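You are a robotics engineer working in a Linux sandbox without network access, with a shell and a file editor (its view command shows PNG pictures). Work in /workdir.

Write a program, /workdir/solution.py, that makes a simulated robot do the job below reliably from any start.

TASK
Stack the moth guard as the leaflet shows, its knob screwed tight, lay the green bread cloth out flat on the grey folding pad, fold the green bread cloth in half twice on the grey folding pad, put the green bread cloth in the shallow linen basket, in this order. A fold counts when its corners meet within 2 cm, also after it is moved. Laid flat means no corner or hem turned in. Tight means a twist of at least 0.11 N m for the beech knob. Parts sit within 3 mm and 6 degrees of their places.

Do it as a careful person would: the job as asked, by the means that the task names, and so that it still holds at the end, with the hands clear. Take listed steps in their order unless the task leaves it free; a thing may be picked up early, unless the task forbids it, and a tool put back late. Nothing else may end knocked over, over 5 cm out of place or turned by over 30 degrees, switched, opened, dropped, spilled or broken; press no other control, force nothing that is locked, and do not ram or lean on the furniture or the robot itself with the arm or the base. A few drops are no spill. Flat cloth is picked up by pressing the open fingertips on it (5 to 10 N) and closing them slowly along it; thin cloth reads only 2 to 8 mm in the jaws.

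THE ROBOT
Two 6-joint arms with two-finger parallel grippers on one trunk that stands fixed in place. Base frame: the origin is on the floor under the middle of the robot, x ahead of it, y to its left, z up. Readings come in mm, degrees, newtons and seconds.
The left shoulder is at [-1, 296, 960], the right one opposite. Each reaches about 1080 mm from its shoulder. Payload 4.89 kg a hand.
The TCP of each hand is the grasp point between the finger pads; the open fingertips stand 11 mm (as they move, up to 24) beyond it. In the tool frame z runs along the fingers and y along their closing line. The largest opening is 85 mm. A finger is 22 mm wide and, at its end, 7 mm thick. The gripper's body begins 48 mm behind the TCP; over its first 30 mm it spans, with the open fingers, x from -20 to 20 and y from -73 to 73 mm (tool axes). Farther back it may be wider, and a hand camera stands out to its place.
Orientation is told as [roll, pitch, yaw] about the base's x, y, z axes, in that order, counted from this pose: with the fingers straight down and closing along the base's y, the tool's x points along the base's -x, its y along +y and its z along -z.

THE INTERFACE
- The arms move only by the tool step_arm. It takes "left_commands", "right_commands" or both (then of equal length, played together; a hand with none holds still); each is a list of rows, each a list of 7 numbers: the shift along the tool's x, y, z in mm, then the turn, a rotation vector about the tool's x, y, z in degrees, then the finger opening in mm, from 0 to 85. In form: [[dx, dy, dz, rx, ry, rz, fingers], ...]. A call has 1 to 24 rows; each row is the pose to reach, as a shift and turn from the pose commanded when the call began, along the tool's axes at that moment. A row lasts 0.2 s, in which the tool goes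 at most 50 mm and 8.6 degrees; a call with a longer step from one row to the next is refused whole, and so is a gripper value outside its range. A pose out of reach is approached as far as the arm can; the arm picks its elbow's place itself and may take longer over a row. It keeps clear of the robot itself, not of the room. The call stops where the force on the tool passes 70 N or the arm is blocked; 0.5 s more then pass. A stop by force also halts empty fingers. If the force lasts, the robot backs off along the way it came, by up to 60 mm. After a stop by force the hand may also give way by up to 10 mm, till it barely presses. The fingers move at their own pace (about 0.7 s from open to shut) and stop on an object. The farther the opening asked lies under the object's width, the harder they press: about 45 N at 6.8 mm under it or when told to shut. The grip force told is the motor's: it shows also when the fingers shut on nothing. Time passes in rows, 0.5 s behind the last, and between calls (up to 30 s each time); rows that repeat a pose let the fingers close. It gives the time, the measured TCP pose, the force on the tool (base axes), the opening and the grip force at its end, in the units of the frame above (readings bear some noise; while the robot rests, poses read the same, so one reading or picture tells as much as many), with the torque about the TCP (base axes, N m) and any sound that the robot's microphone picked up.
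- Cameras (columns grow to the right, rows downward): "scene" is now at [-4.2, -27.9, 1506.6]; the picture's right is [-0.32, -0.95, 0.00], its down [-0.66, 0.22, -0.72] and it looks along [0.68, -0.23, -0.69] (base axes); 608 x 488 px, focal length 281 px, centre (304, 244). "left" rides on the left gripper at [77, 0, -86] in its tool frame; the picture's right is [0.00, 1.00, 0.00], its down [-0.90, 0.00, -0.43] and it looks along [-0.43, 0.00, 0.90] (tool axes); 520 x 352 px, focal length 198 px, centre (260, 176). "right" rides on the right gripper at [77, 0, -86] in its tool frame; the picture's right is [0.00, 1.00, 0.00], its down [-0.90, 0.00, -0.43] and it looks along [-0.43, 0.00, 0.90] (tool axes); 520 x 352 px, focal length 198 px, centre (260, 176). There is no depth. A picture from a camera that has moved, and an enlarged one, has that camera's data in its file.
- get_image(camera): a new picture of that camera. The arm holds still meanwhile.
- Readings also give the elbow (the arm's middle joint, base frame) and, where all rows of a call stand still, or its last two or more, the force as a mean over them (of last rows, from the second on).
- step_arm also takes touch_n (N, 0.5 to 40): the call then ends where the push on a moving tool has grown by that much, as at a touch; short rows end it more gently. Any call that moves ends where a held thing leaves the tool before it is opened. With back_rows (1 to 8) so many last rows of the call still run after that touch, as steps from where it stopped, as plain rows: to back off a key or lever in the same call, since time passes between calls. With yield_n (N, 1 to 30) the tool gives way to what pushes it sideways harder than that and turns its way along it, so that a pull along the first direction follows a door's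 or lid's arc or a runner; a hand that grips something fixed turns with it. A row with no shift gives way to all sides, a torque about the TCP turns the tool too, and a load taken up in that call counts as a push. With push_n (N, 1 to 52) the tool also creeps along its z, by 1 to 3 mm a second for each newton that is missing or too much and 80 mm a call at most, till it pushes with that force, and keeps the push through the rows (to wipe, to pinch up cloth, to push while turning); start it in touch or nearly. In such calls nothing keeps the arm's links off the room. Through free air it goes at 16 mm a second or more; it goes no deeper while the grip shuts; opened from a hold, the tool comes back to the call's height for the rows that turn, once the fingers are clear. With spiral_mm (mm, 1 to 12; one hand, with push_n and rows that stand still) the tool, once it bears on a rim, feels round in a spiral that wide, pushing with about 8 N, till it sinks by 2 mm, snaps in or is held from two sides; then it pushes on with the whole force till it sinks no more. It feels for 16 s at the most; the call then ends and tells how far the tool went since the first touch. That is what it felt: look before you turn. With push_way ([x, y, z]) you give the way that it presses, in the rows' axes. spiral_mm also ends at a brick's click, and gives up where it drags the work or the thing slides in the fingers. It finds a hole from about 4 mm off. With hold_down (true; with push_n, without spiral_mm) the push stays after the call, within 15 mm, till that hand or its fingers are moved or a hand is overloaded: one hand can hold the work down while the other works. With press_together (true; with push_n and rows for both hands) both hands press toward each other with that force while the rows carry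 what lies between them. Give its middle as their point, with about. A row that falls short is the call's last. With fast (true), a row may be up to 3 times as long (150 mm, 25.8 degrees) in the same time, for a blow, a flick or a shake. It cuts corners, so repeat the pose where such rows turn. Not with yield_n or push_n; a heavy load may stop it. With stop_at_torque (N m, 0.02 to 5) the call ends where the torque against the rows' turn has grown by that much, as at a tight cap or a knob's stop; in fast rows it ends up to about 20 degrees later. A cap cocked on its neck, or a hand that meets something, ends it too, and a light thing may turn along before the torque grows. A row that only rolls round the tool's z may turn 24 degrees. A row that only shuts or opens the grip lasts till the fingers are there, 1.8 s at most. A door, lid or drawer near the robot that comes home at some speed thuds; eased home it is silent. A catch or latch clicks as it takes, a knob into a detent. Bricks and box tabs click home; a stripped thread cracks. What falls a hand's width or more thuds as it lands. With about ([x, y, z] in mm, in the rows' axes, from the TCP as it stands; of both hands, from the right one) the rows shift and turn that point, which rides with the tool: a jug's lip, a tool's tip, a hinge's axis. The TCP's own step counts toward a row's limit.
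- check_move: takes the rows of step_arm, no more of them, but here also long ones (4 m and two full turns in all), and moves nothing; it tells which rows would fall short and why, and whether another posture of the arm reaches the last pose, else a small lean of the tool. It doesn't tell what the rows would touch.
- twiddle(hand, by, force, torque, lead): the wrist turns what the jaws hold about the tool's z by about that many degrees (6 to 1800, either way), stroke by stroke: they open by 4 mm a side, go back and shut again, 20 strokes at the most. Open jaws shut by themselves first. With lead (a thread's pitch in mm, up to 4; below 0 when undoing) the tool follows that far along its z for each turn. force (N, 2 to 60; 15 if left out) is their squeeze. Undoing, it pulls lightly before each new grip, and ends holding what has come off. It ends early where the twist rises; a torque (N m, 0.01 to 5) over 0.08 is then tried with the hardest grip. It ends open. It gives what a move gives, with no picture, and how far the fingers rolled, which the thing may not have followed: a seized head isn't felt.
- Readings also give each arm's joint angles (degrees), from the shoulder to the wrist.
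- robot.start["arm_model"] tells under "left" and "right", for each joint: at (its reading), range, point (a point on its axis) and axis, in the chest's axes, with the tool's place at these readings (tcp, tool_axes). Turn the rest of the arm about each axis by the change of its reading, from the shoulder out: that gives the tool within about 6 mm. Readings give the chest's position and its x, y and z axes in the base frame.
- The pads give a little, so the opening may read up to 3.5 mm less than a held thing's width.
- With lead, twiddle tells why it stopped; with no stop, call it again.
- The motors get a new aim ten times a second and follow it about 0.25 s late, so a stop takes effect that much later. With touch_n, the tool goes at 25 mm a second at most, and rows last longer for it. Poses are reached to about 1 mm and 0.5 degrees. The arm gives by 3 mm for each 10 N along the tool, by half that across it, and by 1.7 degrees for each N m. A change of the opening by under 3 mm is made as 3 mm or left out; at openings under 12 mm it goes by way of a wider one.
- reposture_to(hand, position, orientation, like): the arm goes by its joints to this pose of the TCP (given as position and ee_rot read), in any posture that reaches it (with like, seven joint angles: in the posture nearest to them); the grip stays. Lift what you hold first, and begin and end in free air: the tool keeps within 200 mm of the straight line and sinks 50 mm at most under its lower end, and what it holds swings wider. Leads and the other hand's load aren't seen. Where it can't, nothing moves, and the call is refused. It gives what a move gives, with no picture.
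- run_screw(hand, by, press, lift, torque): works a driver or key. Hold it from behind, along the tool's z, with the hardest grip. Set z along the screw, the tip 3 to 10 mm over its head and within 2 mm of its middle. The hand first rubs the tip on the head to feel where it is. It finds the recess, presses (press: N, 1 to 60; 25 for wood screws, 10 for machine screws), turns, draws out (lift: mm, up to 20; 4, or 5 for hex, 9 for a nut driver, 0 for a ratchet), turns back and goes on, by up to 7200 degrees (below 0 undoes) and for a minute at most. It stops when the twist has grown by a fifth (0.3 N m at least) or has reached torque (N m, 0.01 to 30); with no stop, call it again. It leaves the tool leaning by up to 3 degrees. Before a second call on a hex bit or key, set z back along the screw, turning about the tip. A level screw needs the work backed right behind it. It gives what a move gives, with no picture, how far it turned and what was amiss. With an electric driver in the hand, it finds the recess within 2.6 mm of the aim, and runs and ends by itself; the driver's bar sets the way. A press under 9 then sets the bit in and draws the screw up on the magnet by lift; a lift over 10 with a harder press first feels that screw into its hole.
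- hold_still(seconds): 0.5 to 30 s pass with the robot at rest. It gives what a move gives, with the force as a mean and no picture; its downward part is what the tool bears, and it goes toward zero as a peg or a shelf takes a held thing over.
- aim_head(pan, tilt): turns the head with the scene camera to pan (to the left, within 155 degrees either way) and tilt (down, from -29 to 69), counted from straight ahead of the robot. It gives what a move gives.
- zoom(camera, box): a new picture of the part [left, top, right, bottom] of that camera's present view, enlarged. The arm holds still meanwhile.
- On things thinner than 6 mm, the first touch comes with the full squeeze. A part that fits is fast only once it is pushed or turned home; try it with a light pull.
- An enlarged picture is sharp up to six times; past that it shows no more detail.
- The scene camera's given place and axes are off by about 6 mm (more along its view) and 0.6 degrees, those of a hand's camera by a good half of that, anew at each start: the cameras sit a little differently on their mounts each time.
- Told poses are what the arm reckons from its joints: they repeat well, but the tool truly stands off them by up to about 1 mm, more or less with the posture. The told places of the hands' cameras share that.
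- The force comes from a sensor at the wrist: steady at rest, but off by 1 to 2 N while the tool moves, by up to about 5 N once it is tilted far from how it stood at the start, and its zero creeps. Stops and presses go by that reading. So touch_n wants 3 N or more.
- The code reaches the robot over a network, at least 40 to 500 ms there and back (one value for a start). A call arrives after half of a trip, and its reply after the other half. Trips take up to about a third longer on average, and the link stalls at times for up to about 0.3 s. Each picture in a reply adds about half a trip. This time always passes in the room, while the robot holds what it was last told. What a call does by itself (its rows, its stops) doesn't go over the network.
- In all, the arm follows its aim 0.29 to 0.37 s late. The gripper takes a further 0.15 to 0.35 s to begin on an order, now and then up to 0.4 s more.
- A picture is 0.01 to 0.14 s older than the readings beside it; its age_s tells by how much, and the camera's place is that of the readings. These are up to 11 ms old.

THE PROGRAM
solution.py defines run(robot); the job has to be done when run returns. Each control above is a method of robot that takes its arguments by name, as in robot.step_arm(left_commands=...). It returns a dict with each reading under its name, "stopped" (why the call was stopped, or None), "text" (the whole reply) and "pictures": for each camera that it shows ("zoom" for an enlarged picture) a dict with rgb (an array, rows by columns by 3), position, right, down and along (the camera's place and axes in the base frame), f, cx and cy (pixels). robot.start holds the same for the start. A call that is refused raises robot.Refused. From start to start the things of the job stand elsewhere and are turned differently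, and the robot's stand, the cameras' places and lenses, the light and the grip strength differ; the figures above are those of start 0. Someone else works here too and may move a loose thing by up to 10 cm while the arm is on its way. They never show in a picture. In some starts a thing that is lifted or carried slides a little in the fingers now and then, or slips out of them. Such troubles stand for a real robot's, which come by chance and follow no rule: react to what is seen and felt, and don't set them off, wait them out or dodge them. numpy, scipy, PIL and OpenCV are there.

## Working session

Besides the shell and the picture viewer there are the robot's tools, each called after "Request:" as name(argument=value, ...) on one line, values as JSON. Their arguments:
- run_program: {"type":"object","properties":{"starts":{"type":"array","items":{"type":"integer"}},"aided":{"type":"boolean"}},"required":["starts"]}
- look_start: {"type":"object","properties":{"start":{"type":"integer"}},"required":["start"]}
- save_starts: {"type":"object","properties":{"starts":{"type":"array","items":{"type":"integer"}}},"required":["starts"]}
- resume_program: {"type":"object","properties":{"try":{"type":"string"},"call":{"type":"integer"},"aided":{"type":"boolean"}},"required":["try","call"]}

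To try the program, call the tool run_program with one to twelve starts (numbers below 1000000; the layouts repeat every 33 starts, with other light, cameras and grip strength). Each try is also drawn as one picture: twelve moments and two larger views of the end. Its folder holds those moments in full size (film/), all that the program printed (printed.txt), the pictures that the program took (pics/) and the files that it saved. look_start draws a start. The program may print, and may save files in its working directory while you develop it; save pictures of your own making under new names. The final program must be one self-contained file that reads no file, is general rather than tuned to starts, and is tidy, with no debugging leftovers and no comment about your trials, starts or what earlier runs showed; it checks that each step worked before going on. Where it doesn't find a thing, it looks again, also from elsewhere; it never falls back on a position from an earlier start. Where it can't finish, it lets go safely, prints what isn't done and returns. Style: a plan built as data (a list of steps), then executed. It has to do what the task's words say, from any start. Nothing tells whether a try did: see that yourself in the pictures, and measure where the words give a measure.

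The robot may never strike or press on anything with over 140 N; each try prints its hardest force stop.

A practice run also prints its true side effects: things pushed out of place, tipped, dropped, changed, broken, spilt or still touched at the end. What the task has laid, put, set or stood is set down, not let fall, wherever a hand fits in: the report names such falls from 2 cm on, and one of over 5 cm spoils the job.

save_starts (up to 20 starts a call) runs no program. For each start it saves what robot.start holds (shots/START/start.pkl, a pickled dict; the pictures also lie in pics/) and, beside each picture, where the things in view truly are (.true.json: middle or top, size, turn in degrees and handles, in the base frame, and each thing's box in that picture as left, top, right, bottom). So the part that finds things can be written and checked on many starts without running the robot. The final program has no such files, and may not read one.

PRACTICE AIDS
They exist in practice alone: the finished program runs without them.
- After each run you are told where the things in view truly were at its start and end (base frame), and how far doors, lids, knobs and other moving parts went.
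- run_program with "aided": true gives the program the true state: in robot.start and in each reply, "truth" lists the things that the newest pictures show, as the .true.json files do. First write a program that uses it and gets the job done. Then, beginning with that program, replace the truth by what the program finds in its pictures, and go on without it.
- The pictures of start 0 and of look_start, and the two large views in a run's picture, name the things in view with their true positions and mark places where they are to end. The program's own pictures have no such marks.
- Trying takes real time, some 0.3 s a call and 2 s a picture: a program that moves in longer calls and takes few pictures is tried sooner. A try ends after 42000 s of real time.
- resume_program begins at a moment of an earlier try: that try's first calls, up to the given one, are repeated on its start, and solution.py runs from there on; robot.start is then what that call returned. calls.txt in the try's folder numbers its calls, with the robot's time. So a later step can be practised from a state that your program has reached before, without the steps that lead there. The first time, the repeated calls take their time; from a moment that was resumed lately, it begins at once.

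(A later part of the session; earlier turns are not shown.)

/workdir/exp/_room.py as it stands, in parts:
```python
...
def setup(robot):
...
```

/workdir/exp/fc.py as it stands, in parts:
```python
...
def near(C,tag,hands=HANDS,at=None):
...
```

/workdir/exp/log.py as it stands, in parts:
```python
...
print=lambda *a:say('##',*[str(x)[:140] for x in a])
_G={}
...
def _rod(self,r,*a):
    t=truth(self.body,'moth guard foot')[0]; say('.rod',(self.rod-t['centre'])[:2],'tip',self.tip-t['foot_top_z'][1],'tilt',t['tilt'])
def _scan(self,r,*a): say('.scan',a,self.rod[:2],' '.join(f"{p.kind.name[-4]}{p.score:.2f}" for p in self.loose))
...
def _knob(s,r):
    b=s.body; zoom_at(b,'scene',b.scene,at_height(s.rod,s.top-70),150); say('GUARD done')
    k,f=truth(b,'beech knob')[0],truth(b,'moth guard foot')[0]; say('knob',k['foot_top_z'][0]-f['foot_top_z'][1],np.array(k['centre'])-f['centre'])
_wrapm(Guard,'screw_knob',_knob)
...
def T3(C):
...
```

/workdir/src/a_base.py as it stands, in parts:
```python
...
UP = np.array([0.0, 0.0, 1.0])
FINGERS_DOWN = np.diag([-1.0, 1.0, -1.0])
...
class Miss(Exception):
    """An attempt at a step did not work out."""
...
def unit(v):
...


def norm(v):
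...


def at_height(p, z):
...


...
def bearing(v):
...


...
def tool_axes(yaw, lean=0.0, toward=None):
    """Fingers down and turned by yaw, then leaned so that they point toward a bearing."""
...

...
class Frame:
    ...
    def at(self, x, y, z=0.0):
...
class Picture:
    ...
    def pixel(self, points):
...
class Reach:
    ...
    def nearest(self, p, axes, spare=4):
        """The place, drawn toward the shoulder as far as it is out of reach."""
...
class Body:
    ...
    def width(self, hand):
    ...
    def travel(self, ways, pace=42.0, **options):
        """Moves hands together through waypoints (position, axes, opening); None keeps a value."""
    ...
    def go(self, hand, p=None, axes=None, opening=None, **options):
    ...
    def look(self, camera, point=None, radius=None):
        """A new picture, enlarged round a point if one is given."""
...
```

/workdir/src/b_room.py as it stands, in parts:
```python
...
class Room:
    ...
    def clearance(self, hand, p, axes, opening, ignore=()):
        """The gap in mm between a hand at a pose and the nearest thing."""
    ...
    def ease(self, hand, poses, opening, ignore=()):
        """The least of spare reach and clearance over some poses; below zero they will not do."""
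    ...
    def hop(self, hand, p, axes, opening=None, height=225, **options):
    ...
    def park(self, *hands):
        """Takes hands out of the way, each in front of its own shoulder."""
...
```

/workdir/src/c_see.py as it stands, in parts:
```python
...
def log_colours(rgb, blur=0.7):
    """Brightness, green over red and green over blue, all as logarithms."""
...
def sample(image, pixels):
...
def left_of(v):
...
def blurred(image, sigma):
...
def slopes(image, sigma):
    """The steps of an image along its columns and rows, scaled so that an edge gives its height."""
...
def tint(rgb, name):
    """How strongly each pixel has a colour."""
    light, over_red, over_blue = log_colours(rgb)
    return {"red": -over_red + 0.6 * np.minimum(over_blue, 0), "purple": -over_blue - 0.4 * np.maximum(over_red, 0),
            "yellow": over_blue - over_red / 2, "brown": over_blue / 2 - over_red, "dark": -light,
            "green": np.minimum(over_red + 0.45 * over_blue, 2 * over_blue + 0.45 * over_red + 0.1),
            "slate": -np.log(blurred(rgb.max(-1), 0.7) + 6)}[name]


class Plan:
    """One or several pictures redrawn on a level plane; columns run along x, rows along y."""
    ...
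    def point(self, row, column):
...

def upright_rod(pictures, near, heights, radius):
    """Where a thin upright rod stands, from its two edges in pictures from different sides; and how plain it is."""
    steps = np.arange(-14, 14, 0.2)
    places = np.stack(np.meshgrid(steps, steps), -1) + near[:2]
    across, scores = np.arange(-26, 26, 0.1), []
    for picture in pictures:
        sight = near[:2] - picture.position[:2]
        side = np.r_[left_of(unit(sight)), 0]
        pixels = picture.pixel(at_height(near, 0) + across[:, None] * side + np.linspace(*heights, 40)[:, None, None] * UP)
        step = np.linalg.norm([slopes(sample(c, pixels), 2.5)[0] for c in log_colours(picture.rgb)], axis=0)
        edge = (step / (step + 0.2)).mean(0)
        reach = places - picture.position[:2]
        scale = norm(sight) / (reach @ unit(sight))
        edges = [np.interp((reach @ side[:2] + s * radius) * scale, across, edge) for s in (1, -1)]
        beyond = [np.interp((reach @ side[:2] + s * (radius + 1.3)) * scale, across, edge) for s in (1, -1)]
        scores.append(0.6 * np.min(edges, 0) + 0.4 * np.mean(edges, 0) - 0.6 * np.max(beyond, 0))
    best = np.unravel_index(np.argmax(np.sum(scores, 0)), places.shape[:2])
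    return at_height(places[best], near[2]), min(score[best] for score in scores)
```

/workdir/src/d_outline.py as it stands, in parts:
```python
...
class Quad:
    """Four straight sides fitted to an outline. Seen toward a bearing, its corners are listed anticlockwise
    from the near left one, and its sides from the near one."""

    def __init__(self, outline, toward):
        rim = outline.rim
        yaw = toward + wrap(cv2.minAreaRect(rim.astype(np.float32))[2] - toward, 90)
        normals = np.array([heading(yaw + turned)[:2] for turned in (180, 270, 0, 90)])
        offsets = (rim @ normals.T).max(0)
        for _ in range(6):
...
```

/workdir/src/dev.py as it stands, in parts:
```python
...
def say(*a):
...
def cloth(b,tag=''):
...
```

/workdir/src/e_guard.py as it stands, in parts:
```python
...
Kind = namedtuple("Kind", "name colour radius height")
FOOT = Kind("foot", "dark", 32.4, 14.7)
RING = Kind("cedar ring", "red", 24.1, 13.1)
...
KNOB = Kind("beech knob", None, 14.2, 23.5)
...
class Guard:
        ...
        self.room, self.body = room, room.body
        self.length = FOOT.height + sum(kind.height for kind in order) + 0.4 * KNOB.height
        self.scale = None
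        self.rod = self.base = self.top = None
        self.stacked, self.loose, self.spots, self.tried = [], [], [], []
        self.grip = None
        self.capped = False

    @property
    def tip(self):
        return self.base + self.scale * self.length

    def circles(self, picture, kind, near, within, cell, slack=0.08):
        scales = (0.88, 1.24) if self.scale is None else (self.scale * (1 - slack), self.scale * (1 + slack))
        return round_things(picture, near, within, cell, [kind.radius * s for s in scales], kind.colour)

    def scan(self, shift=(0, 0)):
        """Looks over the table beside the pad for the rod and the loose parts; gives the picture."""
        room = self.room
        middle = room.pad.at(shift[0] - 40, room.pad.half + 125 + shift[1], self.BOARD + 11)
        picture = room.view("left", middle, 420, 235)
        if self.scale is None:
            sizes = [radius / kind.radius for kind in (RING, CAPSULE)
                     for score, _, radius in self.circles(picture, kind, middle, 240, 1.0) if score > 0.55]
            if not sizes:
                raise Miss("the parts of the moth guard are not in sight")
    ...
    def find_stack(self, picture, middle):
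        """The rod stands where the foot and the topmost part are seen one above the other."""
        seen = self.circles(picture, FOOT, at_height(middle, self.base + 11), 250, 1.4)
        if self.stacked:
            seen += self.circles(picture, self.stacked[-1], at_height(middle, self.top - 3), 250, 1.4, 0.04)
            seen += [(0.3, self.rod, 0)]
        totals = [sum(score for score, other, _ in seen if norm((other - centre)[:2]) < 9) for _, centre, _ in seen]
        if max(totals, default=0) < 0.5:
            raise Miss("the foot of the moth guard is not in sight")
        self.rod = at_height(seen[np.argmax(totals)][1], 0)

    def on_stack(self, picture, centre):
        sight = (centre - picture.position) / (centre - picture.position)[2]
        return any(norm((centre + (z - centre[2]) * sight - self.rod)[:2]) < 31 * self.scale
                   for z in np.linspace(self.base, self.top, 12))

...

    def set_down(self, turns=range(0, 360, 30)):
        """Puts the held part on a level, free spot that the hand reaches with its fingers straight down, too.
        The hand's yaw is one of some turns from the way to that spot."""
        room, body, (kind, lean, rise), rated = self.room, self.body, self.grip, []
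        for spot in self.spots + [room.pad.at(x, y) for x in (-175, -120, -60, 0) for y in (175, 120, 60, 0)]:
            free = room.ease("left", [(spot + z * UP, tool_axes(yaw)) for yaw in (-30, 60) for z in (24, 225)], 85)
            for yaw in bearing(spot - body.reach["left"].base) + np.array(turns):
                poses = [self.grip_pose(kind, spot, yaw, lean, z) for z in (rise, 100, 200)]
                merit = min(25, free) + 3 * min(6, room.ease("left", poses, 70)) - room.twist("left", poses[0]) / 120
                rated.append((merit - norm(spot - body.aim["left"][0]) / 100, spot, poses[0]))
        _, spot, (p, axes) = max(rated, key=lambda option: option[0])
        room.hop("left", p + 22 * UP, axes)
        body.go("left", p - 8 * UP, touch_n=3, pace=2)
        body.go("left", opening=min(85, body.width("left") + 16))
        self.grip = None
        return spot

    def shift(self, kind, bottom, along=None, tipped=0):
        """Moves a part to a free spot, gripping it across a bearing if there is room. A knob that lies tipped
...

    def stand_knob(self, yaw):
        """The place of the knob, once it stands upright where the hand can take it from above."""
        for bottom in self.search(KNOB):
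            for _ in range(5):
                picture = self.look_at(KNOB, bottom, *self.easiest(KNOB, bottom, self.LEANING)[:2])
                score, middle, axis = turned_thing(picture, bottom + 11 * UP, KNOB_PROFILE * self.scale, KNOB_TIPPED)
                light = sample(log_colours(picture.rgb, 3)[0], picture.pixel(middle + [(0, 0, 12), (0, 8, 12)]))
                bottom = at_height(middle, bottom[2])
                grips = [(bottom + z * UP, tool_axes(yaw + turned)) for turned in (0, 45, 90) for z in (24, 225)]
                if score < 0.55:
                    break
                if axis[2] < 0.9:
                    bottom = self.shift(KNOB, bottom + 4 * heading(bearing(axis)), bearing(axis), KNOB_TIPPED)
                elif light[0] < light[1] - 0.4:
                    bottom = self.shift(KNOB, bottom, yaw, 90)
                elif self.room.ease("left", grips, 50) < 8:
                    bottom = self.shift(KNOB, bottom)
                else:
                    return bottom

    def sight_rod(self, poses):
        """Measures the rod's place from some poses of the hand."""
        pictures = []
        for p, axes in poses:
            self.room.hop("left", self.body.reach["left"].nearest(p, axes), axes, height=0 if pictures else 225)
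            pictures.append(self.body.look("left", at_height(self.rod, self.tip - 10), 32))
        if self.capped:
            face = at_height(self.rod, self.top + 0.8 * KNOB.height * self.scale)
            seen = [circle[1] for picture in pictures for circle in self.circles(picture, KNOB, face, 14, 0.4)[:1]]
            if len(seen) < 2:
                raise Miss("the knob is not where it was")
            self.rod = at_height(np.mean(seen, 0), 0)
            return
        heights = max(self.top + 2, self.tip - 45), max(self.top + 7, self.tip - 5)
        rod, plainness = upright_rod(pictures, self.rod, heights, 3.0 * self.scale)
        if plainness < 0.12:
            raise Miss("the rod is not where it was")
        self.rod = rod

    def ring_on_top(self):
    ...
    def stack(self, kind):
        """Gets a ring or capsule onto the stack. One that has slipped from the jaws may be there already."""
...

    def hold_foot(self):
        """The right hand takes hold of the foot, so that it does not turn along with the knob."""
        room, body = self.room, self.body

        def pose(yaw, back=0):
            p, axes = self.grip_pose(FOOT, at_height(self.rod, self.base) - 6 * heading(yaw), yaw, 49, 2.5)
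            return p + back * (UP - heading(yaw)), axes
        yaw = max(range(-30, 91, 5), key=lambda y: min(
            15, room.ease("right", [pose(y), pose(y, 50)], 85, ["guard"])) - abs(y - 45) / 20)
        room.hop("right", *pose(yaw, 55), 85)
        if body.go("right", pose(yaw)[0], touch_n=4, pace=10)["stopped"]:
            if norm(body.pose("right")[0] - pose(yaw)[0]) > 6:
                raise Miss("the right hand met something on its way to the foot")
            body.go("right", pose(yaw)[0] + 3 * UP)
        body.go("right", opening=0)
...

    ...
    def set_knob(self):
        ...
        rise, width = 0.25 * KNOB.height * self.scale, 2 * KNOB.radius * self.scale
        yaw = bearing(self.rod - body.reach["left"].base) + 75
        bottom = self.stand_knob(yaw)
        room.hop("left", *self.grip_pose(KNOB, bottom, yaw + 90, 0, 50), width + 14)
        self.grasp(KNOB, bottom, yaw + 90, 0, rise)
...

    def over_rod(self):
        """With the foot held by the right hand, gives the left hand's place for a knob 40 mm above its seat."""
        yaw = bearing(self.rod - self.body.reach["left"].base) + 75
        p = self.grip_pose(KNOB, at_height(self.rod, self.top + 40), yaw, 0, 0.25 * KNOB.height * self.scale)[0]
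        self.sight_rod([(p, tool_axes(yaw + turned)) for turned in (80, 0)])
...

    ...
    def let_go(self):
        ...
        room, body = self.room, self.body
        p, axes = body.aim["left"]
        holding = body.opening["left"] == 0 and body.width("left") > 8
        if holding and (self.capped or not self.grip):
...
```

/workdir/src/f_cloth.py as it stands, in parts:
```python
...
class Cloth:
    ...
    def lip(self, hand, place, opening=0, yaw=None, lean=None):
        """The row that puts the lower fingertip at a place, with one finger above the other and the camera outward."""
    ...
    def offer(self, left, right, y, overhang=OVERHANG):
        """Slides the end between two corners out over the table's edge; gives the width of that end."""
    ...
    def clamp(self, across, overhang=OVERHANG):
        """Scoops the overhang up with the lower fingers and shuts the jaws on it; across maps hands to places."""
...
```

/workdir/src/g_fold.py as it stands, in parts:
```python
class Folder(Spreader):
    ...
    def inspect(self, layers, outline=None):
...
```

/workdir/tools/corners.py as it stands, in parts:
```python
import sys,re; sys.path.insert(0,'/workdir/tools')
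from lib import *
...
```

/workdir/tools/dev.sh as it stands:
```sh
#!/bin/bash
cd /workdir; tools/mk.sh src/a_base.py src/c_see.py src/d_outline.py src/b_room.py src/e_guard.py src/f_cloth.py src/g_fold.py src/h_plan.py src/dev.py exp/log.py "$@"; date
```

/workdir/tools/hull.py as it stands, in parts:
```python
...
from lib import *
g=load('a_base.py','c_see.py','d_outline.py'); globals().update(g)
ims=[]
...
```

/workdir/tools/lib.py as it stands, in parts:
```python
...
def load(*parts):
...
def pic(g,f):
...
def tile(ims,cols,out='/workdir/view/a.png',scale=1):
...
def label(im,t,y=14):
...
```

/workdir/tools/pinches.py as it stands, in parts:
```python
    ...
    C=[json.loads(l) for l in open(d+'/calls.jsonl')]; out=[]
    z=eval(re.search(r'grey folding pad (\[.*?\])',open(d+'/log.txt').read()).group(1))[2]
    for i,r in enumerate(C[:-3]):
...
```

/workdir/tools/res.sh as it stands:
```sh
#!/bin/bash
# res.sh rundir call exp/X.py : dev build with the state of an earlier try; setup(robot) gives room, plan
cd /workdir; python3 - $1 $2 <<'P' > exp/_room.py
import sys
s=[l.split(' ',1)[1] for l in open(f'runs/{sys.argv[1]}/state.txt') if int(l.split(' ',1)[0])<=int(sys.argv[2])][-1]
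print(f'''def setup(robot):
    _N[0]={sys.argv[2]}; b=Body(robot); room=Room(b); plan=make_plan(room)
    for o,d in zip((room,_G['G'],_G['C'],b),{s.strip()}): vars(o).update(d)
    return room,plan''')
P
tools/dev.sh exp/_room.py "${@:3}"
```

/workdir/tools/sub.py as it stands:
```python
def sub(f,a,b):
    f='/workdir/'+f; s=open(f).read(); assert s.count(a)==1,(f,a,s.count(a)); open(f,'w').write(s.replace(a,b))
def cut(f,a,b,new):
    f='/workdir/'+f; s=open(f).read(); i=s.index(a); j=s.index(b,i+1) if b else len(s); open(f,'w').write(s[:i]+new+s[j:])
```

```bash
cd /workdir && cat > /tmp/e.py <<'E'
import sys; sys.path.insert(0,'/workdir/tools')
from sub import *
f='src/c_see.py'
sub(f,'''"brown": over_blue / 2 - over_red, "dark": -light,''','''"brown": over_blue / 2 - over_red, "grey": 2 * over_red - over_blue - light,''')
cut(f,'def upright_rod',None,'''def upright_rod(pictures, near, heights, radius, ground=None):
    """Where a thin upright rod stands, from its two edges in pictures from different sides; and how plain it is.
    The colour of the ground that it is seen against may be known."""
    steps = np.arange(-14, 14, 0.2)
    places = np.stack(np.meshgrid(steps, steps), -1) + near[:2]
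    across, scores = np.arange(-26, 26, 0.1), []
    for picture in pictures:
        sight = near[:2] - picture.position[:2]
        side = np.r_[left_of(unit(sight)), 0]
        pixels = picture.pixel(at_height(near, 0) + across[:, None] * side + np.linspace(*heights, 40)[:, None, None] * UP)
        reach = places - picture.position[:2]

        def flanks(profile, apart):
            return np.array([np.interp((reach @ side[:2] + s * apart) * norm(sight) / (reach @ unit(sight)), across, profile)
                             for s in (1, -1)])
        if ground:
            colour = sample(tint(picture.rgb, ground), pixels).mean(0)
            edges, beyond = flanks(colour, radius + 0.8) - flanks(colour, radius - 1.0), 0
        else:
            step = np.linalg.norm([slopes(sample(c, pixels), 2.5)[0] for c in log_colours(picture.rgb)], axis=0)
            edge = (step / (step + 0.2)).mean(0)
            edges, beyond = flanks(edge, radius), flanks(edge, radius + 1.3).max(0)
        scores.append(0.6 * edges.min(0) + 0.4 * edges.mean(0) - 0.6 * beyond)
    best = np.unravel_index(np.argmax(np.sum(scores, 0)), places.shape[:2])
    return at_height(places[best], near[2]), min(score[best] for score in scores)
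''')
sub('src/e_guard.py','"foot", "dark"','"foot", "grey"')
E
python3 /tmp/e.py; cat > /tmp/t2.py <<'E'
import sys,re; sys.path.insert(0,'/workdir/tools')
from lib import *
g=load('a_base.py','c_see.py'); globals().update(g)
for d in sorted(glob.glob('runs/032*')+glob.glob('runs/034_start5*')):
    L=open(d+'/log.txt').read()
    if '.top 7' not in L: continue
    n=[int(m) for m in re.findall(r'\|(\d+)\|\d+s\] (?:.rod|.*rod is not)',L[L.index('.top 7'):])]
    o=[]
    for k in n[:4]:
        ps=[pic(g,f'{d}/p{j:03d}_lz.png') for j in(k-2,k)]; f=[t for t in ps[1].meta['truth'] if 'foot' in t['name']][0]
        c=at_height(f['centre'],0); tip=f['foot_top_z'][1]; sc=f['size'][0]/64.8
        r,s=upright_rod(ps,c+[4,3,0],(tip-8,tip-3),3*sc); r2,s2=upright_rod(ps,c+[4,3,0],(tip-5,tip-1),3*sc,'red')
        o.append('%s %.2f > %s %.2f |'%((r-c)[:2].round(1),s,(r2-c)[:2].round(1),s2))
    print(d[-3:],*o)
E
python3 /tmp/t2.py
```

```text
330
332 [ 1.2 -0.2] 0.15 > [-5.4 12.4] 0.02 | [-1.6  3.8] 0.11 > [-6.6 13.6] 0.03 |
334
343 [-2.6  4. ] 0.18 > [-7.4 12.4] 0.06 | [-2.6  3.6] 0.19 > [-6.8 12. ] 0.07 |
346 [ 1.4 -1.8] 0.08 > [ 1.2 -1.2] 0.09 | [ 0.6 -1. ] 0.07 > [ 0.2 -0.2] 0.09 |
354 [-3.6  3.6] 0.12 > [-3.4  3. ] 0.04 | [-0.2 -0.8] 0.13 > [-3.   2.2] 0.04 |
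358 [0.4 1. ] 0.18 > [-1.2  2.2] 0.07 | [-0.6  1.4] 0.24 > [-1.2  2.2] 0.06 |
516 [-0.4  0.6] 0.15 > [-4.8  6.4] 0.07 | [ 0.4 -0. ] 0.12 > [-5.2  6.6] 0.07 | [0.  0.4] 0.11 > [-5.2  6.8] 0.07 | [-0.6  2. ] 0.13 > [-4.6  7.2] 0.05 |
519 [-4.6  4.6] 0.18 > [ 1.4 -2.2] 0.12 | [-4.2  4.8] 0.20 > [ 2.4 -2.8] 0.08 |
520 [ 0.  -1.4] 0.08 > [-5.2  6.2] 0.02 | [-0.4 -1. ] 0.08 > [-4.4  5. ] 0.02 |
525 [ 1.8 -3.4] 0.13 > [-1.2  1.6] 0.01 | [ 0.2 -1. ] 0.05 > [-3.   4.2] 0.02 |
```

```bash
cd /workdir && cat > /tmp/e.py <<'E'
import sys; sys.path.insert(0,'/workdir/tools')
from sub import *
f='src/c_see.py'
old=open('/workdir/exp/old_c_see.py').read()
cut(f,'def upright_rod',None,old[old.index('def upright_rod'):]+'''

def rod_stub(pictures, near):
    """Where the rod stands out of a cedar ring, as the spot that is red in none of the pictures; and how plain it is."""
    plans = [Plan(picture, near, 14, 0.2) for picture in pictures]
    reds = [tint(plan.rgb, "red") for plan in plans]
    grey = blurred(np.min([np.clip(np.percentile(red, 60) - red - 0.12, 0, 0.2) for red in reds], 0), 9)
    return plans[0].point(*np.unravel_index(np.argmax(grey), grey.shape)), grey.max()
''')
E
python3 /tmp/e.py; python3 - <<'E'
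s=open('/tmp/t2.py').read()
s=s[:s.index("        r,s=upright")]+'''        r,s=rod_stub(ps,c+[4,3,tip-4]); o.append('%s %.2f |'%((r-c)[:2].round(1),s))
        if k==n[0]:
            for p in ps:
                im=Plan(p,r,10,0.1).rgb; cv2.circle(im,(100,100),int(30*sc),(0,255,0)); ims.append(label(im,d[-3:]))
    print(d[-3:],*o)
tile(ims,6)
'''
open('/tmp/t2.py','w').write(s.replace('for d in sorted','ims=[]\nfor d in sorted'))
E
python3 /tmp/t2.py
```

```text
330
332 [0.8 0.2] 0.16 | [18. 17.] 0.17 |
334
343 [ 0.  -0.6] 0.17 | [-0.2 -0.6] 0.17 |
346 [18. 17.] 0.19 | [18. 17.] 0.19 |
354 [-0.6  0.2] 0.17 | [-0.6 -0.4] 0.17 |
358 [0.4 0.6] 0.17 | [-0.2  0.8] 0.17 |
516 [ 0.8 -0.6] 0.16 | [0.4 0. ] 0.16 | [0.4 0. ] 0.16 | [0.6 0. ] 0.15 |
519 [-0.2 -1. ] 0.16 | [ 0.2 -0.8] 0.16 |
520 [18. 17.] 0.20 | [18. 17.] 0.20 |
525 [-0.8  0. ] 0.17 | [ 3.4 17. ] 0.17 |
```

View /workdir/view/a.png

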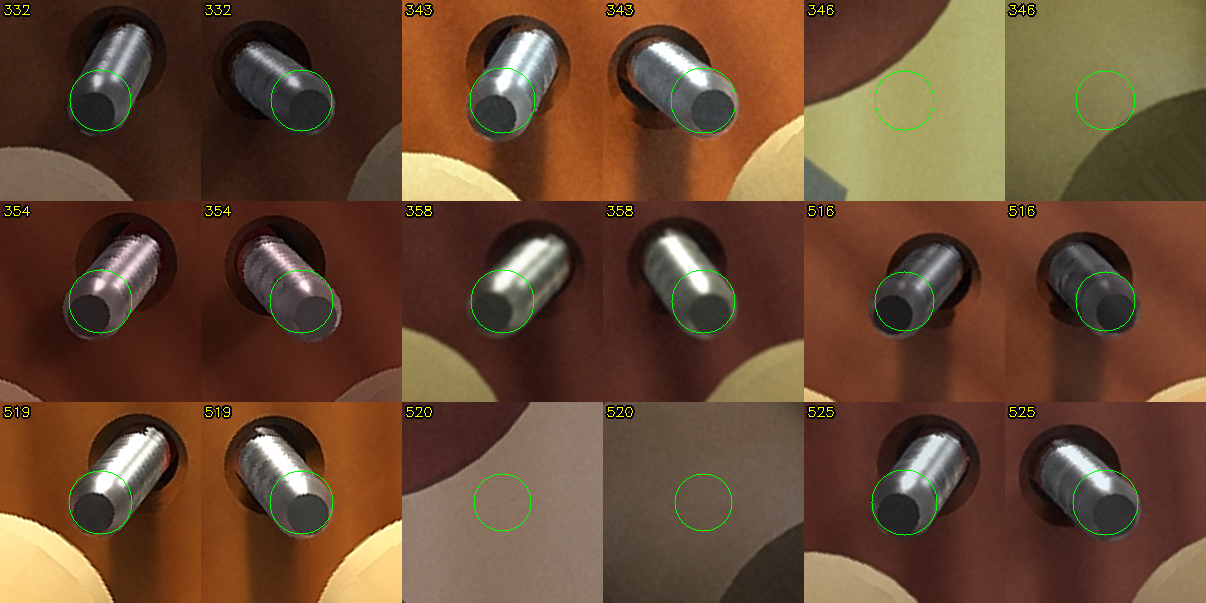

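```bash
cd /workdir && cat > /tmp/e.py <<'E'
import sys; sys.path.insert(0,'/workdir/tools')
from sub import *
f='src/c_see.py'
sub(f,'''    grey = blurred(np.min([np.clip(np.percentile(red, 60) - red - 0.12, 0, 0.2) for red in reds], 0), 9)
    return plans[0].point(*np.unravel_index(np.argmax(grey), grey.shape)), grey.max()
''','''    grey = np.min([np.clip(np.percentile(red, 60) - red - 0.12, 0, 0.2) for red in reds], 0)
    spot = blurred(grey, 9) - blurred(grey, 30)
    return plans[0].point(*np.unravel_index(np.argmax(spot), spot.shape)), spot.max() / 0.2
''')
f='src/e_guard.py'
cut(f,'''        seen = self.circles(picture, FOOT''','    def on_stack','''        feet = tops = self.circles(picture, FOOT, at_height(middle, self.base + 11), 250, 1.4)
        if self.stacked:
            tops = self.circles(picture, self.stacked[-1], at_height(middle, self.top - 3), 250, 1.4, 0.04)
            tops.append((0.2 + sum(score for score, centre, _ in tops if norm((centre - self.rod)[:2]) < 9), self.rod, 0))
        totals = [score + sum(foot[0] for foot in feet if norm((foot[1] - centre)[:2]) < 20) for score, centre, _ in tops]
        if max(totals, default=0) < 0.6:
            raise Miss("the foot of the moth guard is not in sight")
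        self.rod = at_height(tops[np.argmax(totals)][1], 0)

''')
sub(f,'''    def set_down(self''','''    @property
    def knob_yaw(self):
        return bearing(self.rod - self.body.reach["left"].base) + 75

    def from_above(self, bottom):
        """How easily a place is reached with the fingers straight down."""
        return self.room.ease("left", [(bottom + z * UP, tool_axes(self.knob_yaw + turned))
                                       for turned in (0, 45, 90) for z in (24, 225)], 50)

    def set_down(self''')
sub(f,'''            free = room.ease("left", [(spot + z * UP, tool_axes(yaw)) for yaw in (-30, 60) for z in (24, 225)], 85)
''','''            free = min(self.from_above(spot), room.clearance("left", spot + 24 * UP, FINGERS_DOWN, 0) - 22)
''')
sub(f,'''    def stand_knob(self, yaw):''','''    def stand_knob(self):''')
sub(f,'''                grips = [(bottom + z * UP, tool_axes(yaw + turned)) for turned in (0, 45, 90) for z in (24, 225)]
''','')
sub(f,'self.shift(KNOB, bottom, yaw, 90)','self.shift(KNOB, bottom, self.knob_yaw, 90)')
sub(f,'self.room.ease("left", grips, 50) < 8','self.from_above(bottom) < 8')
sub(f,'''        heights = max(self.top + 2, self.tip - 45), max(self.top + 7, self.tip - 5)
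        rod, plainness = upright_rod(pictures, self.rod, heights, 3.0 * self.scale)
''','''        if self.tip - self.top < 17:
            rod, plainness = rod_stub(pictures, at_height(self.rod, self.top + 6))
        else:
            rod, plainness = upright_rod(pictures, self.rod, (max(self.top + 2, self.tip - 45), self.tip - 5), 3 * self.scale)
''')
sub(f,'''        self.rod = rod
''','''        self.rod = at_height(rod, 0)
''')
sub(f,'''        yaw = bearing(self.rod - body.reach["left"].base) + 75
        bottom = self.stand_knob(yaw)
''','''        bottom, yaw = self.stand_knob(), self.knob_yaw
''')
sub(f,'''        yaw = bearing(self.rod - self.body.reach["left"].base) + 75
''','''        yaw = self.knob_yaw
''')
sub(f,'''    def hold_foot(self):''','''    def make_room(self):
        """Takes the left hand up and aside, out of the right arm's way."""
        p, axes = self.body.aim["left"]
        reach, p = self.body.reach["left"], at_height(p, max(p[2], self.room.z + 225))
        aside = at_height(p + 180 * unit(reach.base - p), self.room.z + 300)
        self.body.travel({"left": [(reach.nearest(p, axes), None, None), (aside, None, None)]})

    def hold_foot(self):''')
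sub(f,'''        room.hop("right", *pose(yaw, 55), 85)
''','''        self.make_room()
        room.hop("right", *pose(yaw, 55), 85)
''')
cut(f,'''        p, axes = body.aim["left"]
        holding =''',None,'''        if body.opening["left"] == 0 and (self.capped or not self.grip or body.width("left") < 8):
            body.go("left", opening=min(85, body.width("left") + 16))
        p, axes = body.aim["right"]
        if p[2] < room.z + 300:
            self.make_room()
            body.travel({"right": [(None, None, 85), (p + 12 * UP - 70 * axes[:, 2], None, None)]}, pace=14)
        room.park("right")
        if body.opening["left"] == 0:
            self.set_down()
        room.park("left")
''')
sub('exp/log.py',"say('knob',k['foot_top_z'][0]","say('.knob',k['foot_top_z'][0]")
E
python3 /tmp/e.py; python3 /tmp/t2.py; cat tools/tops.py; ls runs/034_start1028/p2[56]*.png runs/034_start1040/p1[23]*.png runs/034_start1051/p20*.png runs/034_start1036/p1[45]*.png | tr '\n' ' '
```

```text
330
332 [0.8 0.2] 0.67 | [ 0.6 -0.4] 0.67 |
334
343 [ 0.  -0.6] 0.68 | [-0.2 -0.6] 0.68 |
346 [18. 17.] 0.68 | [18. 17.] 0.67 |
354 [-0.6  0.2] 0.69 | [-0.6 -0.4] 0.69 |
358 [0.4 0.6] 0.69 | [0.  0.6] 0.68 |
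516 [ 0.8 -0.6] 0.67 | [0.4 0. ] 0.67 | [0.4 0. ] 0.66 | [0.6 0. ] 0.63 |
519 [-0.2 -1. ] 0.65 | [ 0.2 -0.8] 0.64 |
520 [-0.2 -1. ] 0.66 | [-0.4 -1. ] 0.66 |
525 [-0.8  0. ] 0.68 | [-0.6 -0.4] 0.65 |
import sys; sys.path.insert(0,'/workdir/tools')
from lib import *
g=load('a_base.py','c_see.py','d_outline.py'); globals().update(g)
# tops.py cols scale files...
ims=[]
fs=[]
for a in sys.argv[3:]:
    if os.path.isdir(a):
        fs+=[f"{a}/p{int(l.split('|')[1]):03d}_rz.png" for l in open(a+'/log.txt') if 'SWEEP' in l]
    else: fs.append(a)
for f in fs:
    d=os.path.dirname(f); n=int(os.path.basename(f)[1:4]); p=[pic(g,f'{d}/p{k:03d}_rz.png') for k in (n-2,n)]
    import re
    c=np.array(eval(re.search(r'grey folding pad (\[.*?\])',open(d+'/log.txt').read()).group(1)))
    o=Outline(p,c+[0,0,5]); im=o.plan.rgb.copy()
    P=lambda q:tuple(np.rint(q-o.plan.origin).astype(int).tolist())
    if o.area>3000:
        for q,h in list(zip(o.rim,o.hem))[::2]: cv2.circle(im,P(q),1,(255,0,0) if h>0.035 else (0,0,255),-1)
        for k in o.corners: cv2.circle(im,P(k.tip),9,(255,255,0),2)
    im=np.ascontiguousarray(im.transpose(1,0,2)[::-1,::-1][60:-60,60:-60])
    ims.append(label(cv2.resize(im,None,fx=float(sys.argv[2]),fy=float(sys.argv[2]),interpolation=cv2.INTER_AREA),d.split('start')[1]+' '+os.path.basename(f)[1:4]))
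tile(ims,int(sys.argv[1]))
runs/034_start1028/p250_rz.png runs/034_start1028/p252_rz.png runs/034_start1028/p258_rz.png runs/034_start1028/p260_rz.png runs/034_start1028/p267_lz.png runs/034_start1028/p269_lz.png runs/034_start1036/p141_rz.png runs/034_start1036/p143_rz.png runs/034_start1036/p148_rz.png runs/034_start1036/p150_rz.png runs/034_start1036/p155_rz.png runs/034_start1036/p157_rz.png runs/034_start1036/p159_l.png runs/034_start1040/p125_rz.png runs/034_start1040/p127_rz.png runs/034_start1040/p133_rz.png runs/034_start1040/p135_rz.png runs/034_start1051/p203_rz.png runs/034_start1051/p205_rz.png 
```

```bash
cd /workdir && python3 - <<'E'
import sys; sys.path.insert(0,'/workdir/tools')
from sub import *
sub('src/c_see.py',"spot = blurred(grey, 9) - blurred(grey, 30)","spot = (blurred(grey, 9) - blurred(grey, 30)) * (np.linalg.norm(plans[0].xy - near[:2], axis=-1) < 12)")
E
python3 /tmp/t2.py | grep 346; R=runs/034_start; python3 tools/tops.py 4 0.6 ${R}1028/p{252,260}_rz.png ${R}1040/p{127,135}_rz.png ${R}1051/p{197,205}_rz.png ${R}1036/p{143,157}_rz.png
```

```text
346 [ 0.  -0.2] 0.66 | [ 0.2 -0.8] 0.66 |
```

View /workdir/view/a.png

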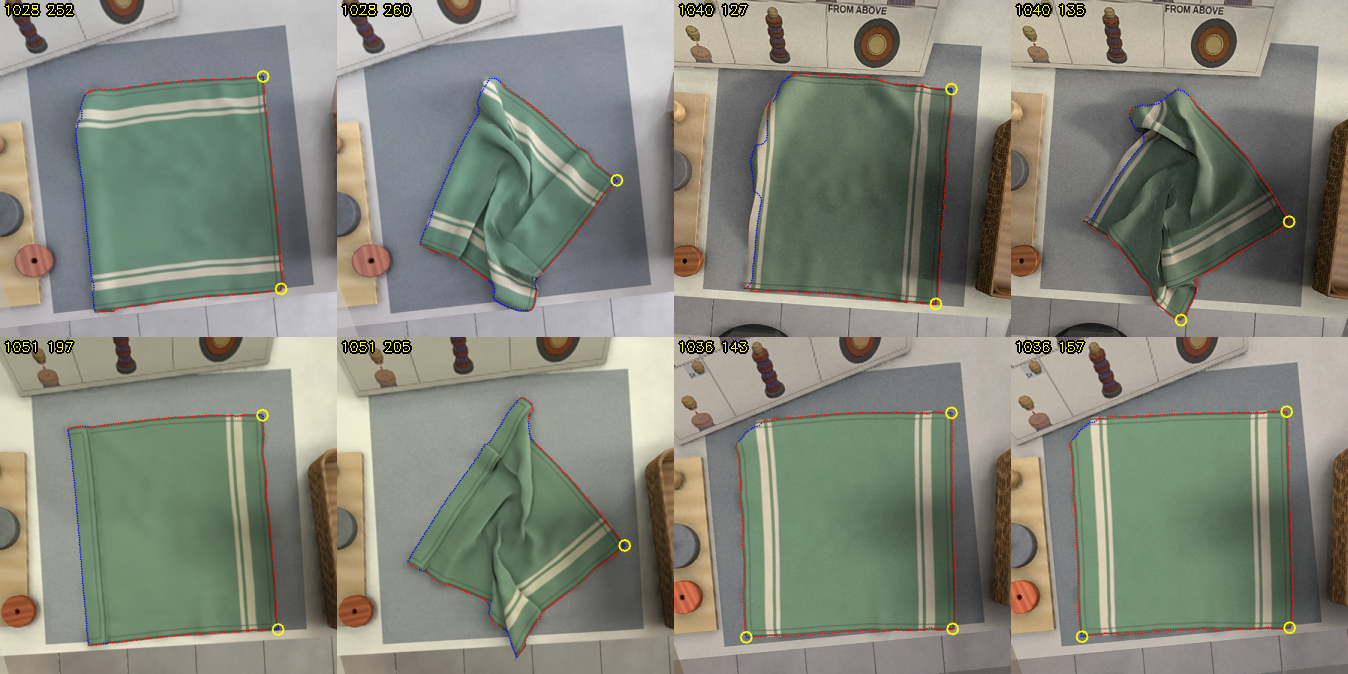

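```bash
cd /workdir && cat > /tmp/t3.py <<'E'
import sys,re; sys.path.insert(0,'/workdir/tools')
from lib import *
g=load('a_base.py','c_see.py','d_outline.py'); globals().update(g)
ims=[]
for n in (143,150,189,196,235,268):
    p=pic(g,f'runs/034_start1036/p{n}_rz.png'); c=np.array([t for t in p.meta['truth'] if 'cloth' in t['name'] and 'own_corners' in t][0]['own_corners'])
    k=c[np.argmax(c@[1,1,0])]; print(c.tolist())
    im=Plan(p,at_height(k,739)-[20,20,0],60,0.5).rgb; cv2.circle(im,(160,160),3,(255,0,0)); ims.append(np.ascontiguousarray(im.transpose(1,0,2)[::-1,::-1]))
tile(ims,6)
E
python3 /tmp/t3.py; cp view/a.png view/b.png; R=runs/034_start; grep -c SWEEP ${R}1036/log.txt; grep SWEEP ${R}1036/log.txt | head -8 | cut -d'|' -f2 | tr '\n' ' '; grep -E "took| str " ${R}10*/log.txt | sed 's/runs.034_start//; s/.log.txt:\[ *[0-9]*|/ /; s/|[0-9]*s\]//' | paste -sd'|' | cut -c1-3500
```

```text
[[629.0, -168.0, 738.0], [644.0, -518.0, 738.0], [1009.0, -514.0, 738.0], [958.0, -185.0, 738.0]]
[[629.0, -167.0, 738.0], [644.0, -518.0, 738.0], [1010.0, -513.0, 738.0], [962.0, -184.0, 739.0]]
[[623.0, -179.0, 738.0], [651.0, -533.0, 738.0], [1018.0, -513.0, 738.0], [953.0, -186.0, 738.0]]
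[[623.0, -178.0, 738.0], [651.0, -533.0, 738.0], [1018.0, -512.0, 738.0], [955.0, -185.0, 740.0]]
[[624.0, -175.0, 743.0], [650.0, -530.0, 738.0], [1017.0, -512.0, 738.0], [954.0, -185.0, 738.0]]
[[629.0, -165.0, 742.0], [658.0, -524.0, 738.0], [1024.0, -501.0, 738.0], [963.0, -173.0, 738.0]]
23
41 117 131 143 150 157 177 189 1027 56 took 174 l1/22 r2/118|1027 67 took 372 l1/22 r3/28|1027 78 took 409 l1/23 r3/29|1027 80 str 496 l1/23 r3/30|1027 92 str 346 l1/22 r0/18|1027 140 took 219 l3/32 r2/58|1027 151 took 393 l0/34 r2/37|1027 162 took 417 l0/47 r2/36|1027 164 str 505 l0/46 r2/38|1027 181 str 287 l0/46 r3/29|1028 55 took 125 l3/40 r0/104|1028 66 took 388 l3/41 r1/22|1028 77 took 423 l3/29 r1/22|1028 79 str 504 l3/29 r1/21|1028 91 str 301 l3/29 r0/18|1028 103 took 397 l3/30 r1/20|1028 114 took 449 l3/31 r1/20|1028 116 str 519 l3/30 r1/19|1028 128 str 319 l3/30 r0/45|1028 176 took 251 l3/48 r1/143|1028 193 took 358 l3/48 r1/35|1028 210 took 362 l3/39 r1/34|1028 212 str 454 l3/40 r1/35|1028 224 str 294 l3/40 r0/17|1028 272 took 234 l1/31 r3/178|1028 283 took 405 l1/31 r3/22|1028 294 took 371 l1/29 r3/24|1028 296 str 489 l1/29 r3/21|1035 54 took 175 l1/28 r3/51|1035 71 took 306 l1/29 r2/91|1035 88 took 314 l0/39 r3/38|1035 105 took 290 l0/39 r3/77|1035 122 took 315 l1/44 r3/56|1035 139 took 367 l1/44 r3/25|1035 156 took 355 l1/23 r3/26|1035 158 str 466 l1/23 r3/27|1035 170 str 293 l1/23 r2/13|1036 53 took 193 l0/19 r2/123|1036 70 took 342 l0/20 r2/75|1036 87 took 333 l0/29 r2/75|1036 98 took 390 l0/28 r2/23|1036 109 took 408 l0/18 r2/25|1036 111 str 500 l0/17 r2/24|1036 123 str 318 l0/18 r1/11|1036 169 str 350 l0/17 r1/18|1036 215 str 345 l0/24 r1/18|1036 280 str 347 l0/19 r1/17|1036 326 took 227 l1/17 r3/182|1036 337 took 418 l1/17 r3/24|1036 348 took 445 l1/20 r3/22|1036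 350 str 512 l1/21 r3/23|1036 362 str 325 l1/20 r0/10|1040 57 took 111 l1/24 r3/73|1040 68 took 392 l1/31 r3/46|1040 85 took 374 l1/52 r3/45|1040 87 str 467 l1/51 r3/45|1040 99 str 296 l1/51 r0/13|1040 147 took 227 l0/22 r1/180|1040 164 took 307 l0/24 r1/73|1040 181 took 335 l3/57 r1/32|1040 192 took 372 l3/55 r1/32|1040 209 took 380 l3/52 r1/34|1040 211 str 469 l3/49 r1/33|1040 223 str 301 l3/53 r0/13|1040 241 took 365 l3/53 r1/35|1040 252 took 406 l3/45 r1/36|1040 254 str 508 l3/46 r1/36|1051 48 took 185 l1/24 r3/128|1051 59 took 405 l1/25 r3/25|1051 70 took 400 l1/30 r3/27|1051 72 str 496 l1/30 r3/26|1051 84 str 370 l1/29 r2/108|1051 96 took 405 l1/29 r3/24|1051 107 took 410 l1/26 r3/25|1051 109 str 514 l1/25 r3/23|1051 126 str 376 l1/24 r2/140|1051 138 took 391 l1/24 r3/58|1051 155 took 368 l1/44 r3/53|1051 157 str 466 l1/40 r3/52|1051 169 str 302 l1/41 r0/15|1051 217 took 213 l3/48 r1/131|1051 234 took 286 l3/48 r0/29|1051 245 took 409 l2/28 r0/33|1051 247 str 498 l2/26 r0/40|1051 259 str 270 l2/25 r3/8|1054 54 took 147 l1/30 r3/77|1054 71 took 377 l1/28 r3/39|1054 82 took 404 l1/17 r3/42|1054 84 str 519 l1/17 r3/39|1054 96 str 335 l1/16 r2/20
```

View /workdir/view/b.png

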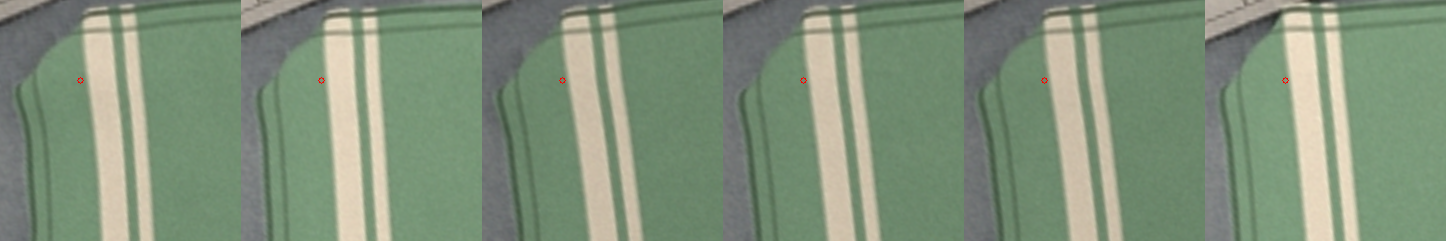

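```bash
cd /workdir
cat > tools/corn.py <<'E'
import sys,re; sys.path.insert(0,'/workdir/tools')
from lib import *
# corn.py cols half run:n ... top views round the cloth's corners' mean (half>100: round the cloth's middle)
g=load('a_base.py','c_see.py','d_outline.py'); globals().update(g)
ims=[]; half=float(sys.argv[2])
for a in sys.argv[3:]:
    r,n,*w=a.split(':'); f=glob.glob(f"runs/{r.replace('_','_start')}/p{int(n):03d}_*.png")[0]
    p=pic(g,f); t=[t for t in p.meta['truth'] if 'own_corners' in t][0]; c=np.array(t['own_corners'])
    k=c[[int(i) for i in w[0]]].mean(0) if w else c.mean(0) if half<100 else at_height(t['centre'],c[:,2].mean())
    pl=Plan(p,k,half,half/150); im=pl.rgb
    for q,col in zip(c,((255,0,0),(255,255,0),(0,0,255),(255,0,255))): cv2.circle(im,tuple(np.rint((q[:2]-pl.origin)/pl.cell).astype(int).tolist()),3,col)
    ims.append(label(np.ascontiguousarray(im.transpose(1,0,2)[::-1,::-1]),a))
tile(ims,int(sys.argv[1]))
E
python3 tools/corn.py 4 125 034_1027:{239,276,291,306} 034_1035:{220,257,272,287} 034_1054:{146,183,198,213}
```

```text
(no output)
```

View /workdir/view/a.png

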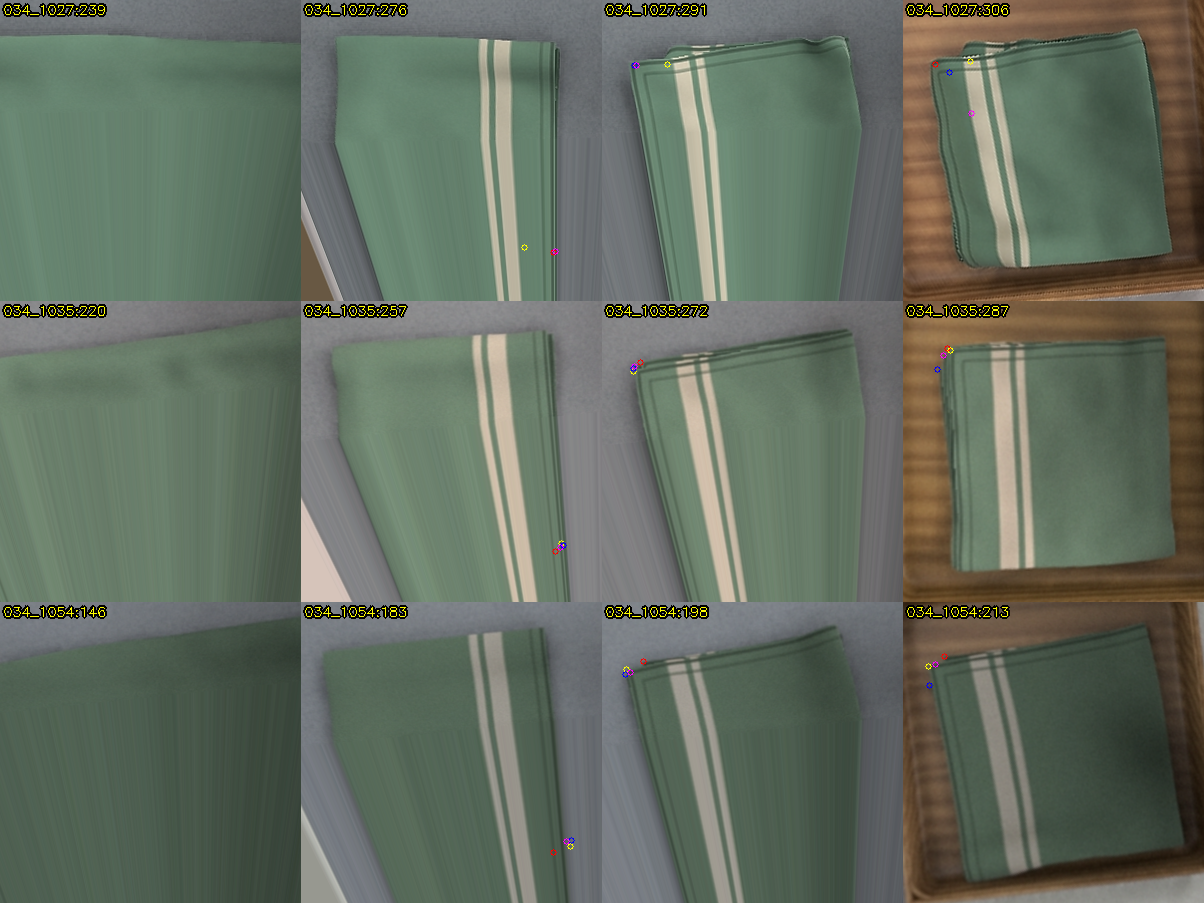

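```bash
cd /workdir && python3 - <<'E'
import sys; sys.path.insert(0,'/workdir/tools')
from sub import *
sub('tools/corn.py',"    pl=Plan(p,k,","    f2=f.replace(f'p{int(n):03d}',f'p{int(n)-2:03d}')\n    if os.path.exists(f2) and norm(pic(g,f2).position-p.position)<9: p=[p,pic(g,f2)]\n    pl=Plan(p,k,")
E
cat > exp/s1.py <<'E'
def tr(C,tag,cam='scene'):
    b=C.body
    if cam=='scene': b.look('scene',C.tip('right')+[40,0,-60],190)
    else: b.look(cam)
    c=T3(C); say(tag,'mean',(c.mean(0)).round(),(c-c.mean(0)).round(),'max %.0f'%np.linalg.norm(c[:,None]-c,axis=-1).max(),b.width('right'))
def _run(robot):
    room,plan=setup(robot); self=_G['C']; body=room.body; edge=self.edge
    quad=self.inspect(4)
    self.offer(*quad.corners[:2], 0, self.SPINE); tr(self,'offer')
    self.clamp({"right": 0}, self.SPINE); tr(self,'clamp')
    L=length = quad.sides[1] - self.SPINE + self.GAP
    room.hop('left',edge.at(70,200,130),tool_axes(edge.yaw-90,55),85)
    def mv(way,lean=20):
        for x,z in way:
            body.travel({'right':[self.lip('right',edge.at(x,0,z),lean=lean)]},pace=20); tr(self,f'{x:.0f},{z:.0f}','left')
    mv([(10,60)],38); mv([(65,L),(200,L+30),(200,L-8),(160,L-20),(115,.7*L),(45,.35*L),(20,13),(-10,8)])
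    p, axes = body.aim["right"]
    body.travel({"right": [(p - t * (70 * axes[:, 2] + 10 * edge.x), None, 18) for t in (0, 0, 0, 1)]}, pace=12); tr(self,'rel','left')
E
tools/res.sh 034_start1035 268 exp/s1.py; sed -n '266,273p' runs/034_start1035/calls.txt | cut -c1-100
```

```text
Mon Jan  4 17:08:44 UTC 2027
266 501.7 s step_arm
267 505.2 s step_arm
268 506.2 s step_arm
269 510.9 s step_arm
270 511.0 s zoom
271 512.4 s step_arm
272 512.5 s zoom
273 515.4 s step_arm
```

Request:
resume_program(try="034_start1035", call=268, aided=true)

```text
start 1035: the program ran to its end; ended at 552 s after 37 calls; force stops 0; side effects: none; picture: runs/035_start1035/film.png
truly, at the start (base frame, mm): moth guard foot middle [800.0, 90.0, 821.0], turned 15.0 degrees; cedar ring middle [627.0, 226.0, 758.0], turned -84.0 degrees; lavender capsule middle [785.0, 207.0, 762.0], turned -174.0 degrees; cedar ring middle [634.0, 146.0, 758.0], turned -84.0 degrees; lavender capsule middle [860.0, 249.0, 762.0], turned -84.0 degrees; cedar ring middle [706.0, 234.0, 758.0], turned -84.0 degrees; lavender capsule middle [897.0, 163.0, 762.0], turned -91.0 degrees; cedar ring middle [597.0, 65.0, 755.0], turned -109.0 degrees; beech knob middle [887.0, 79.0, 763.0], turned 101.0 degrees; green bread cloth middle [745.0, -182.0, 772.0], its own corners [[836.0, -133.0, 749.0], [761.0, -247.0, 744.0], [649.0, -241.0, 744.0], [786.0, -118.0, 767.0]], 20% lying open; grey folding pad top [826.0, -188.0, 743.0], turned -84.0 degrees; basket top [805.0, -564.0, 748.0], turned -88.0 degrees; moth guard board middle [751.0, 157.0, 747.0], turned -84.0 degrees
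truly, at the end (base frame, mm): moth guard foot middle [800.0, 90.0, 821.0], turned 15.0 degrees; cedar ring middle [627.0, 226.0, 758.0], turned -84.0 degrees; lavender capsule middle [785.0, 207.0, 762.0], turned -174.0 degrees; cedar ring middle [634.0, 146.0, 758.0], turned -84.0 degrees; cedar ring middle [706.0, 234.0, 758.0], turned -84.0 degrees; lavender capsule middle [897.0, 163.0, 762.0], turned -91.0 degrees; cedar ring middle [597.0, 65.0, 755.0], turned -109.0 degrees; beech knob middle [887.0, 79.0, 763.0], turned 101.0 degrees; green bread cloth middle [640.0, -205.0, 744.0], its own corners [[719.0, -115.0, 744.0], [714.0, -112.0, 745.0], [674.0, -114.0, 744.0], [701.0, -133.0, 744.0]], 24% lying open; grey folding pad top [826.0, -188.0, 743.0], turned -84.0 degrees; basket top [805.0, -564.0, 748.0], turned -88.0 degrees; moth guard board middle [751.0, 157.0, 747.0], turned -84.0 degrees; shallow linen basket middle [805.0, -564.0, 767.0], turned -88.0 degrees
```

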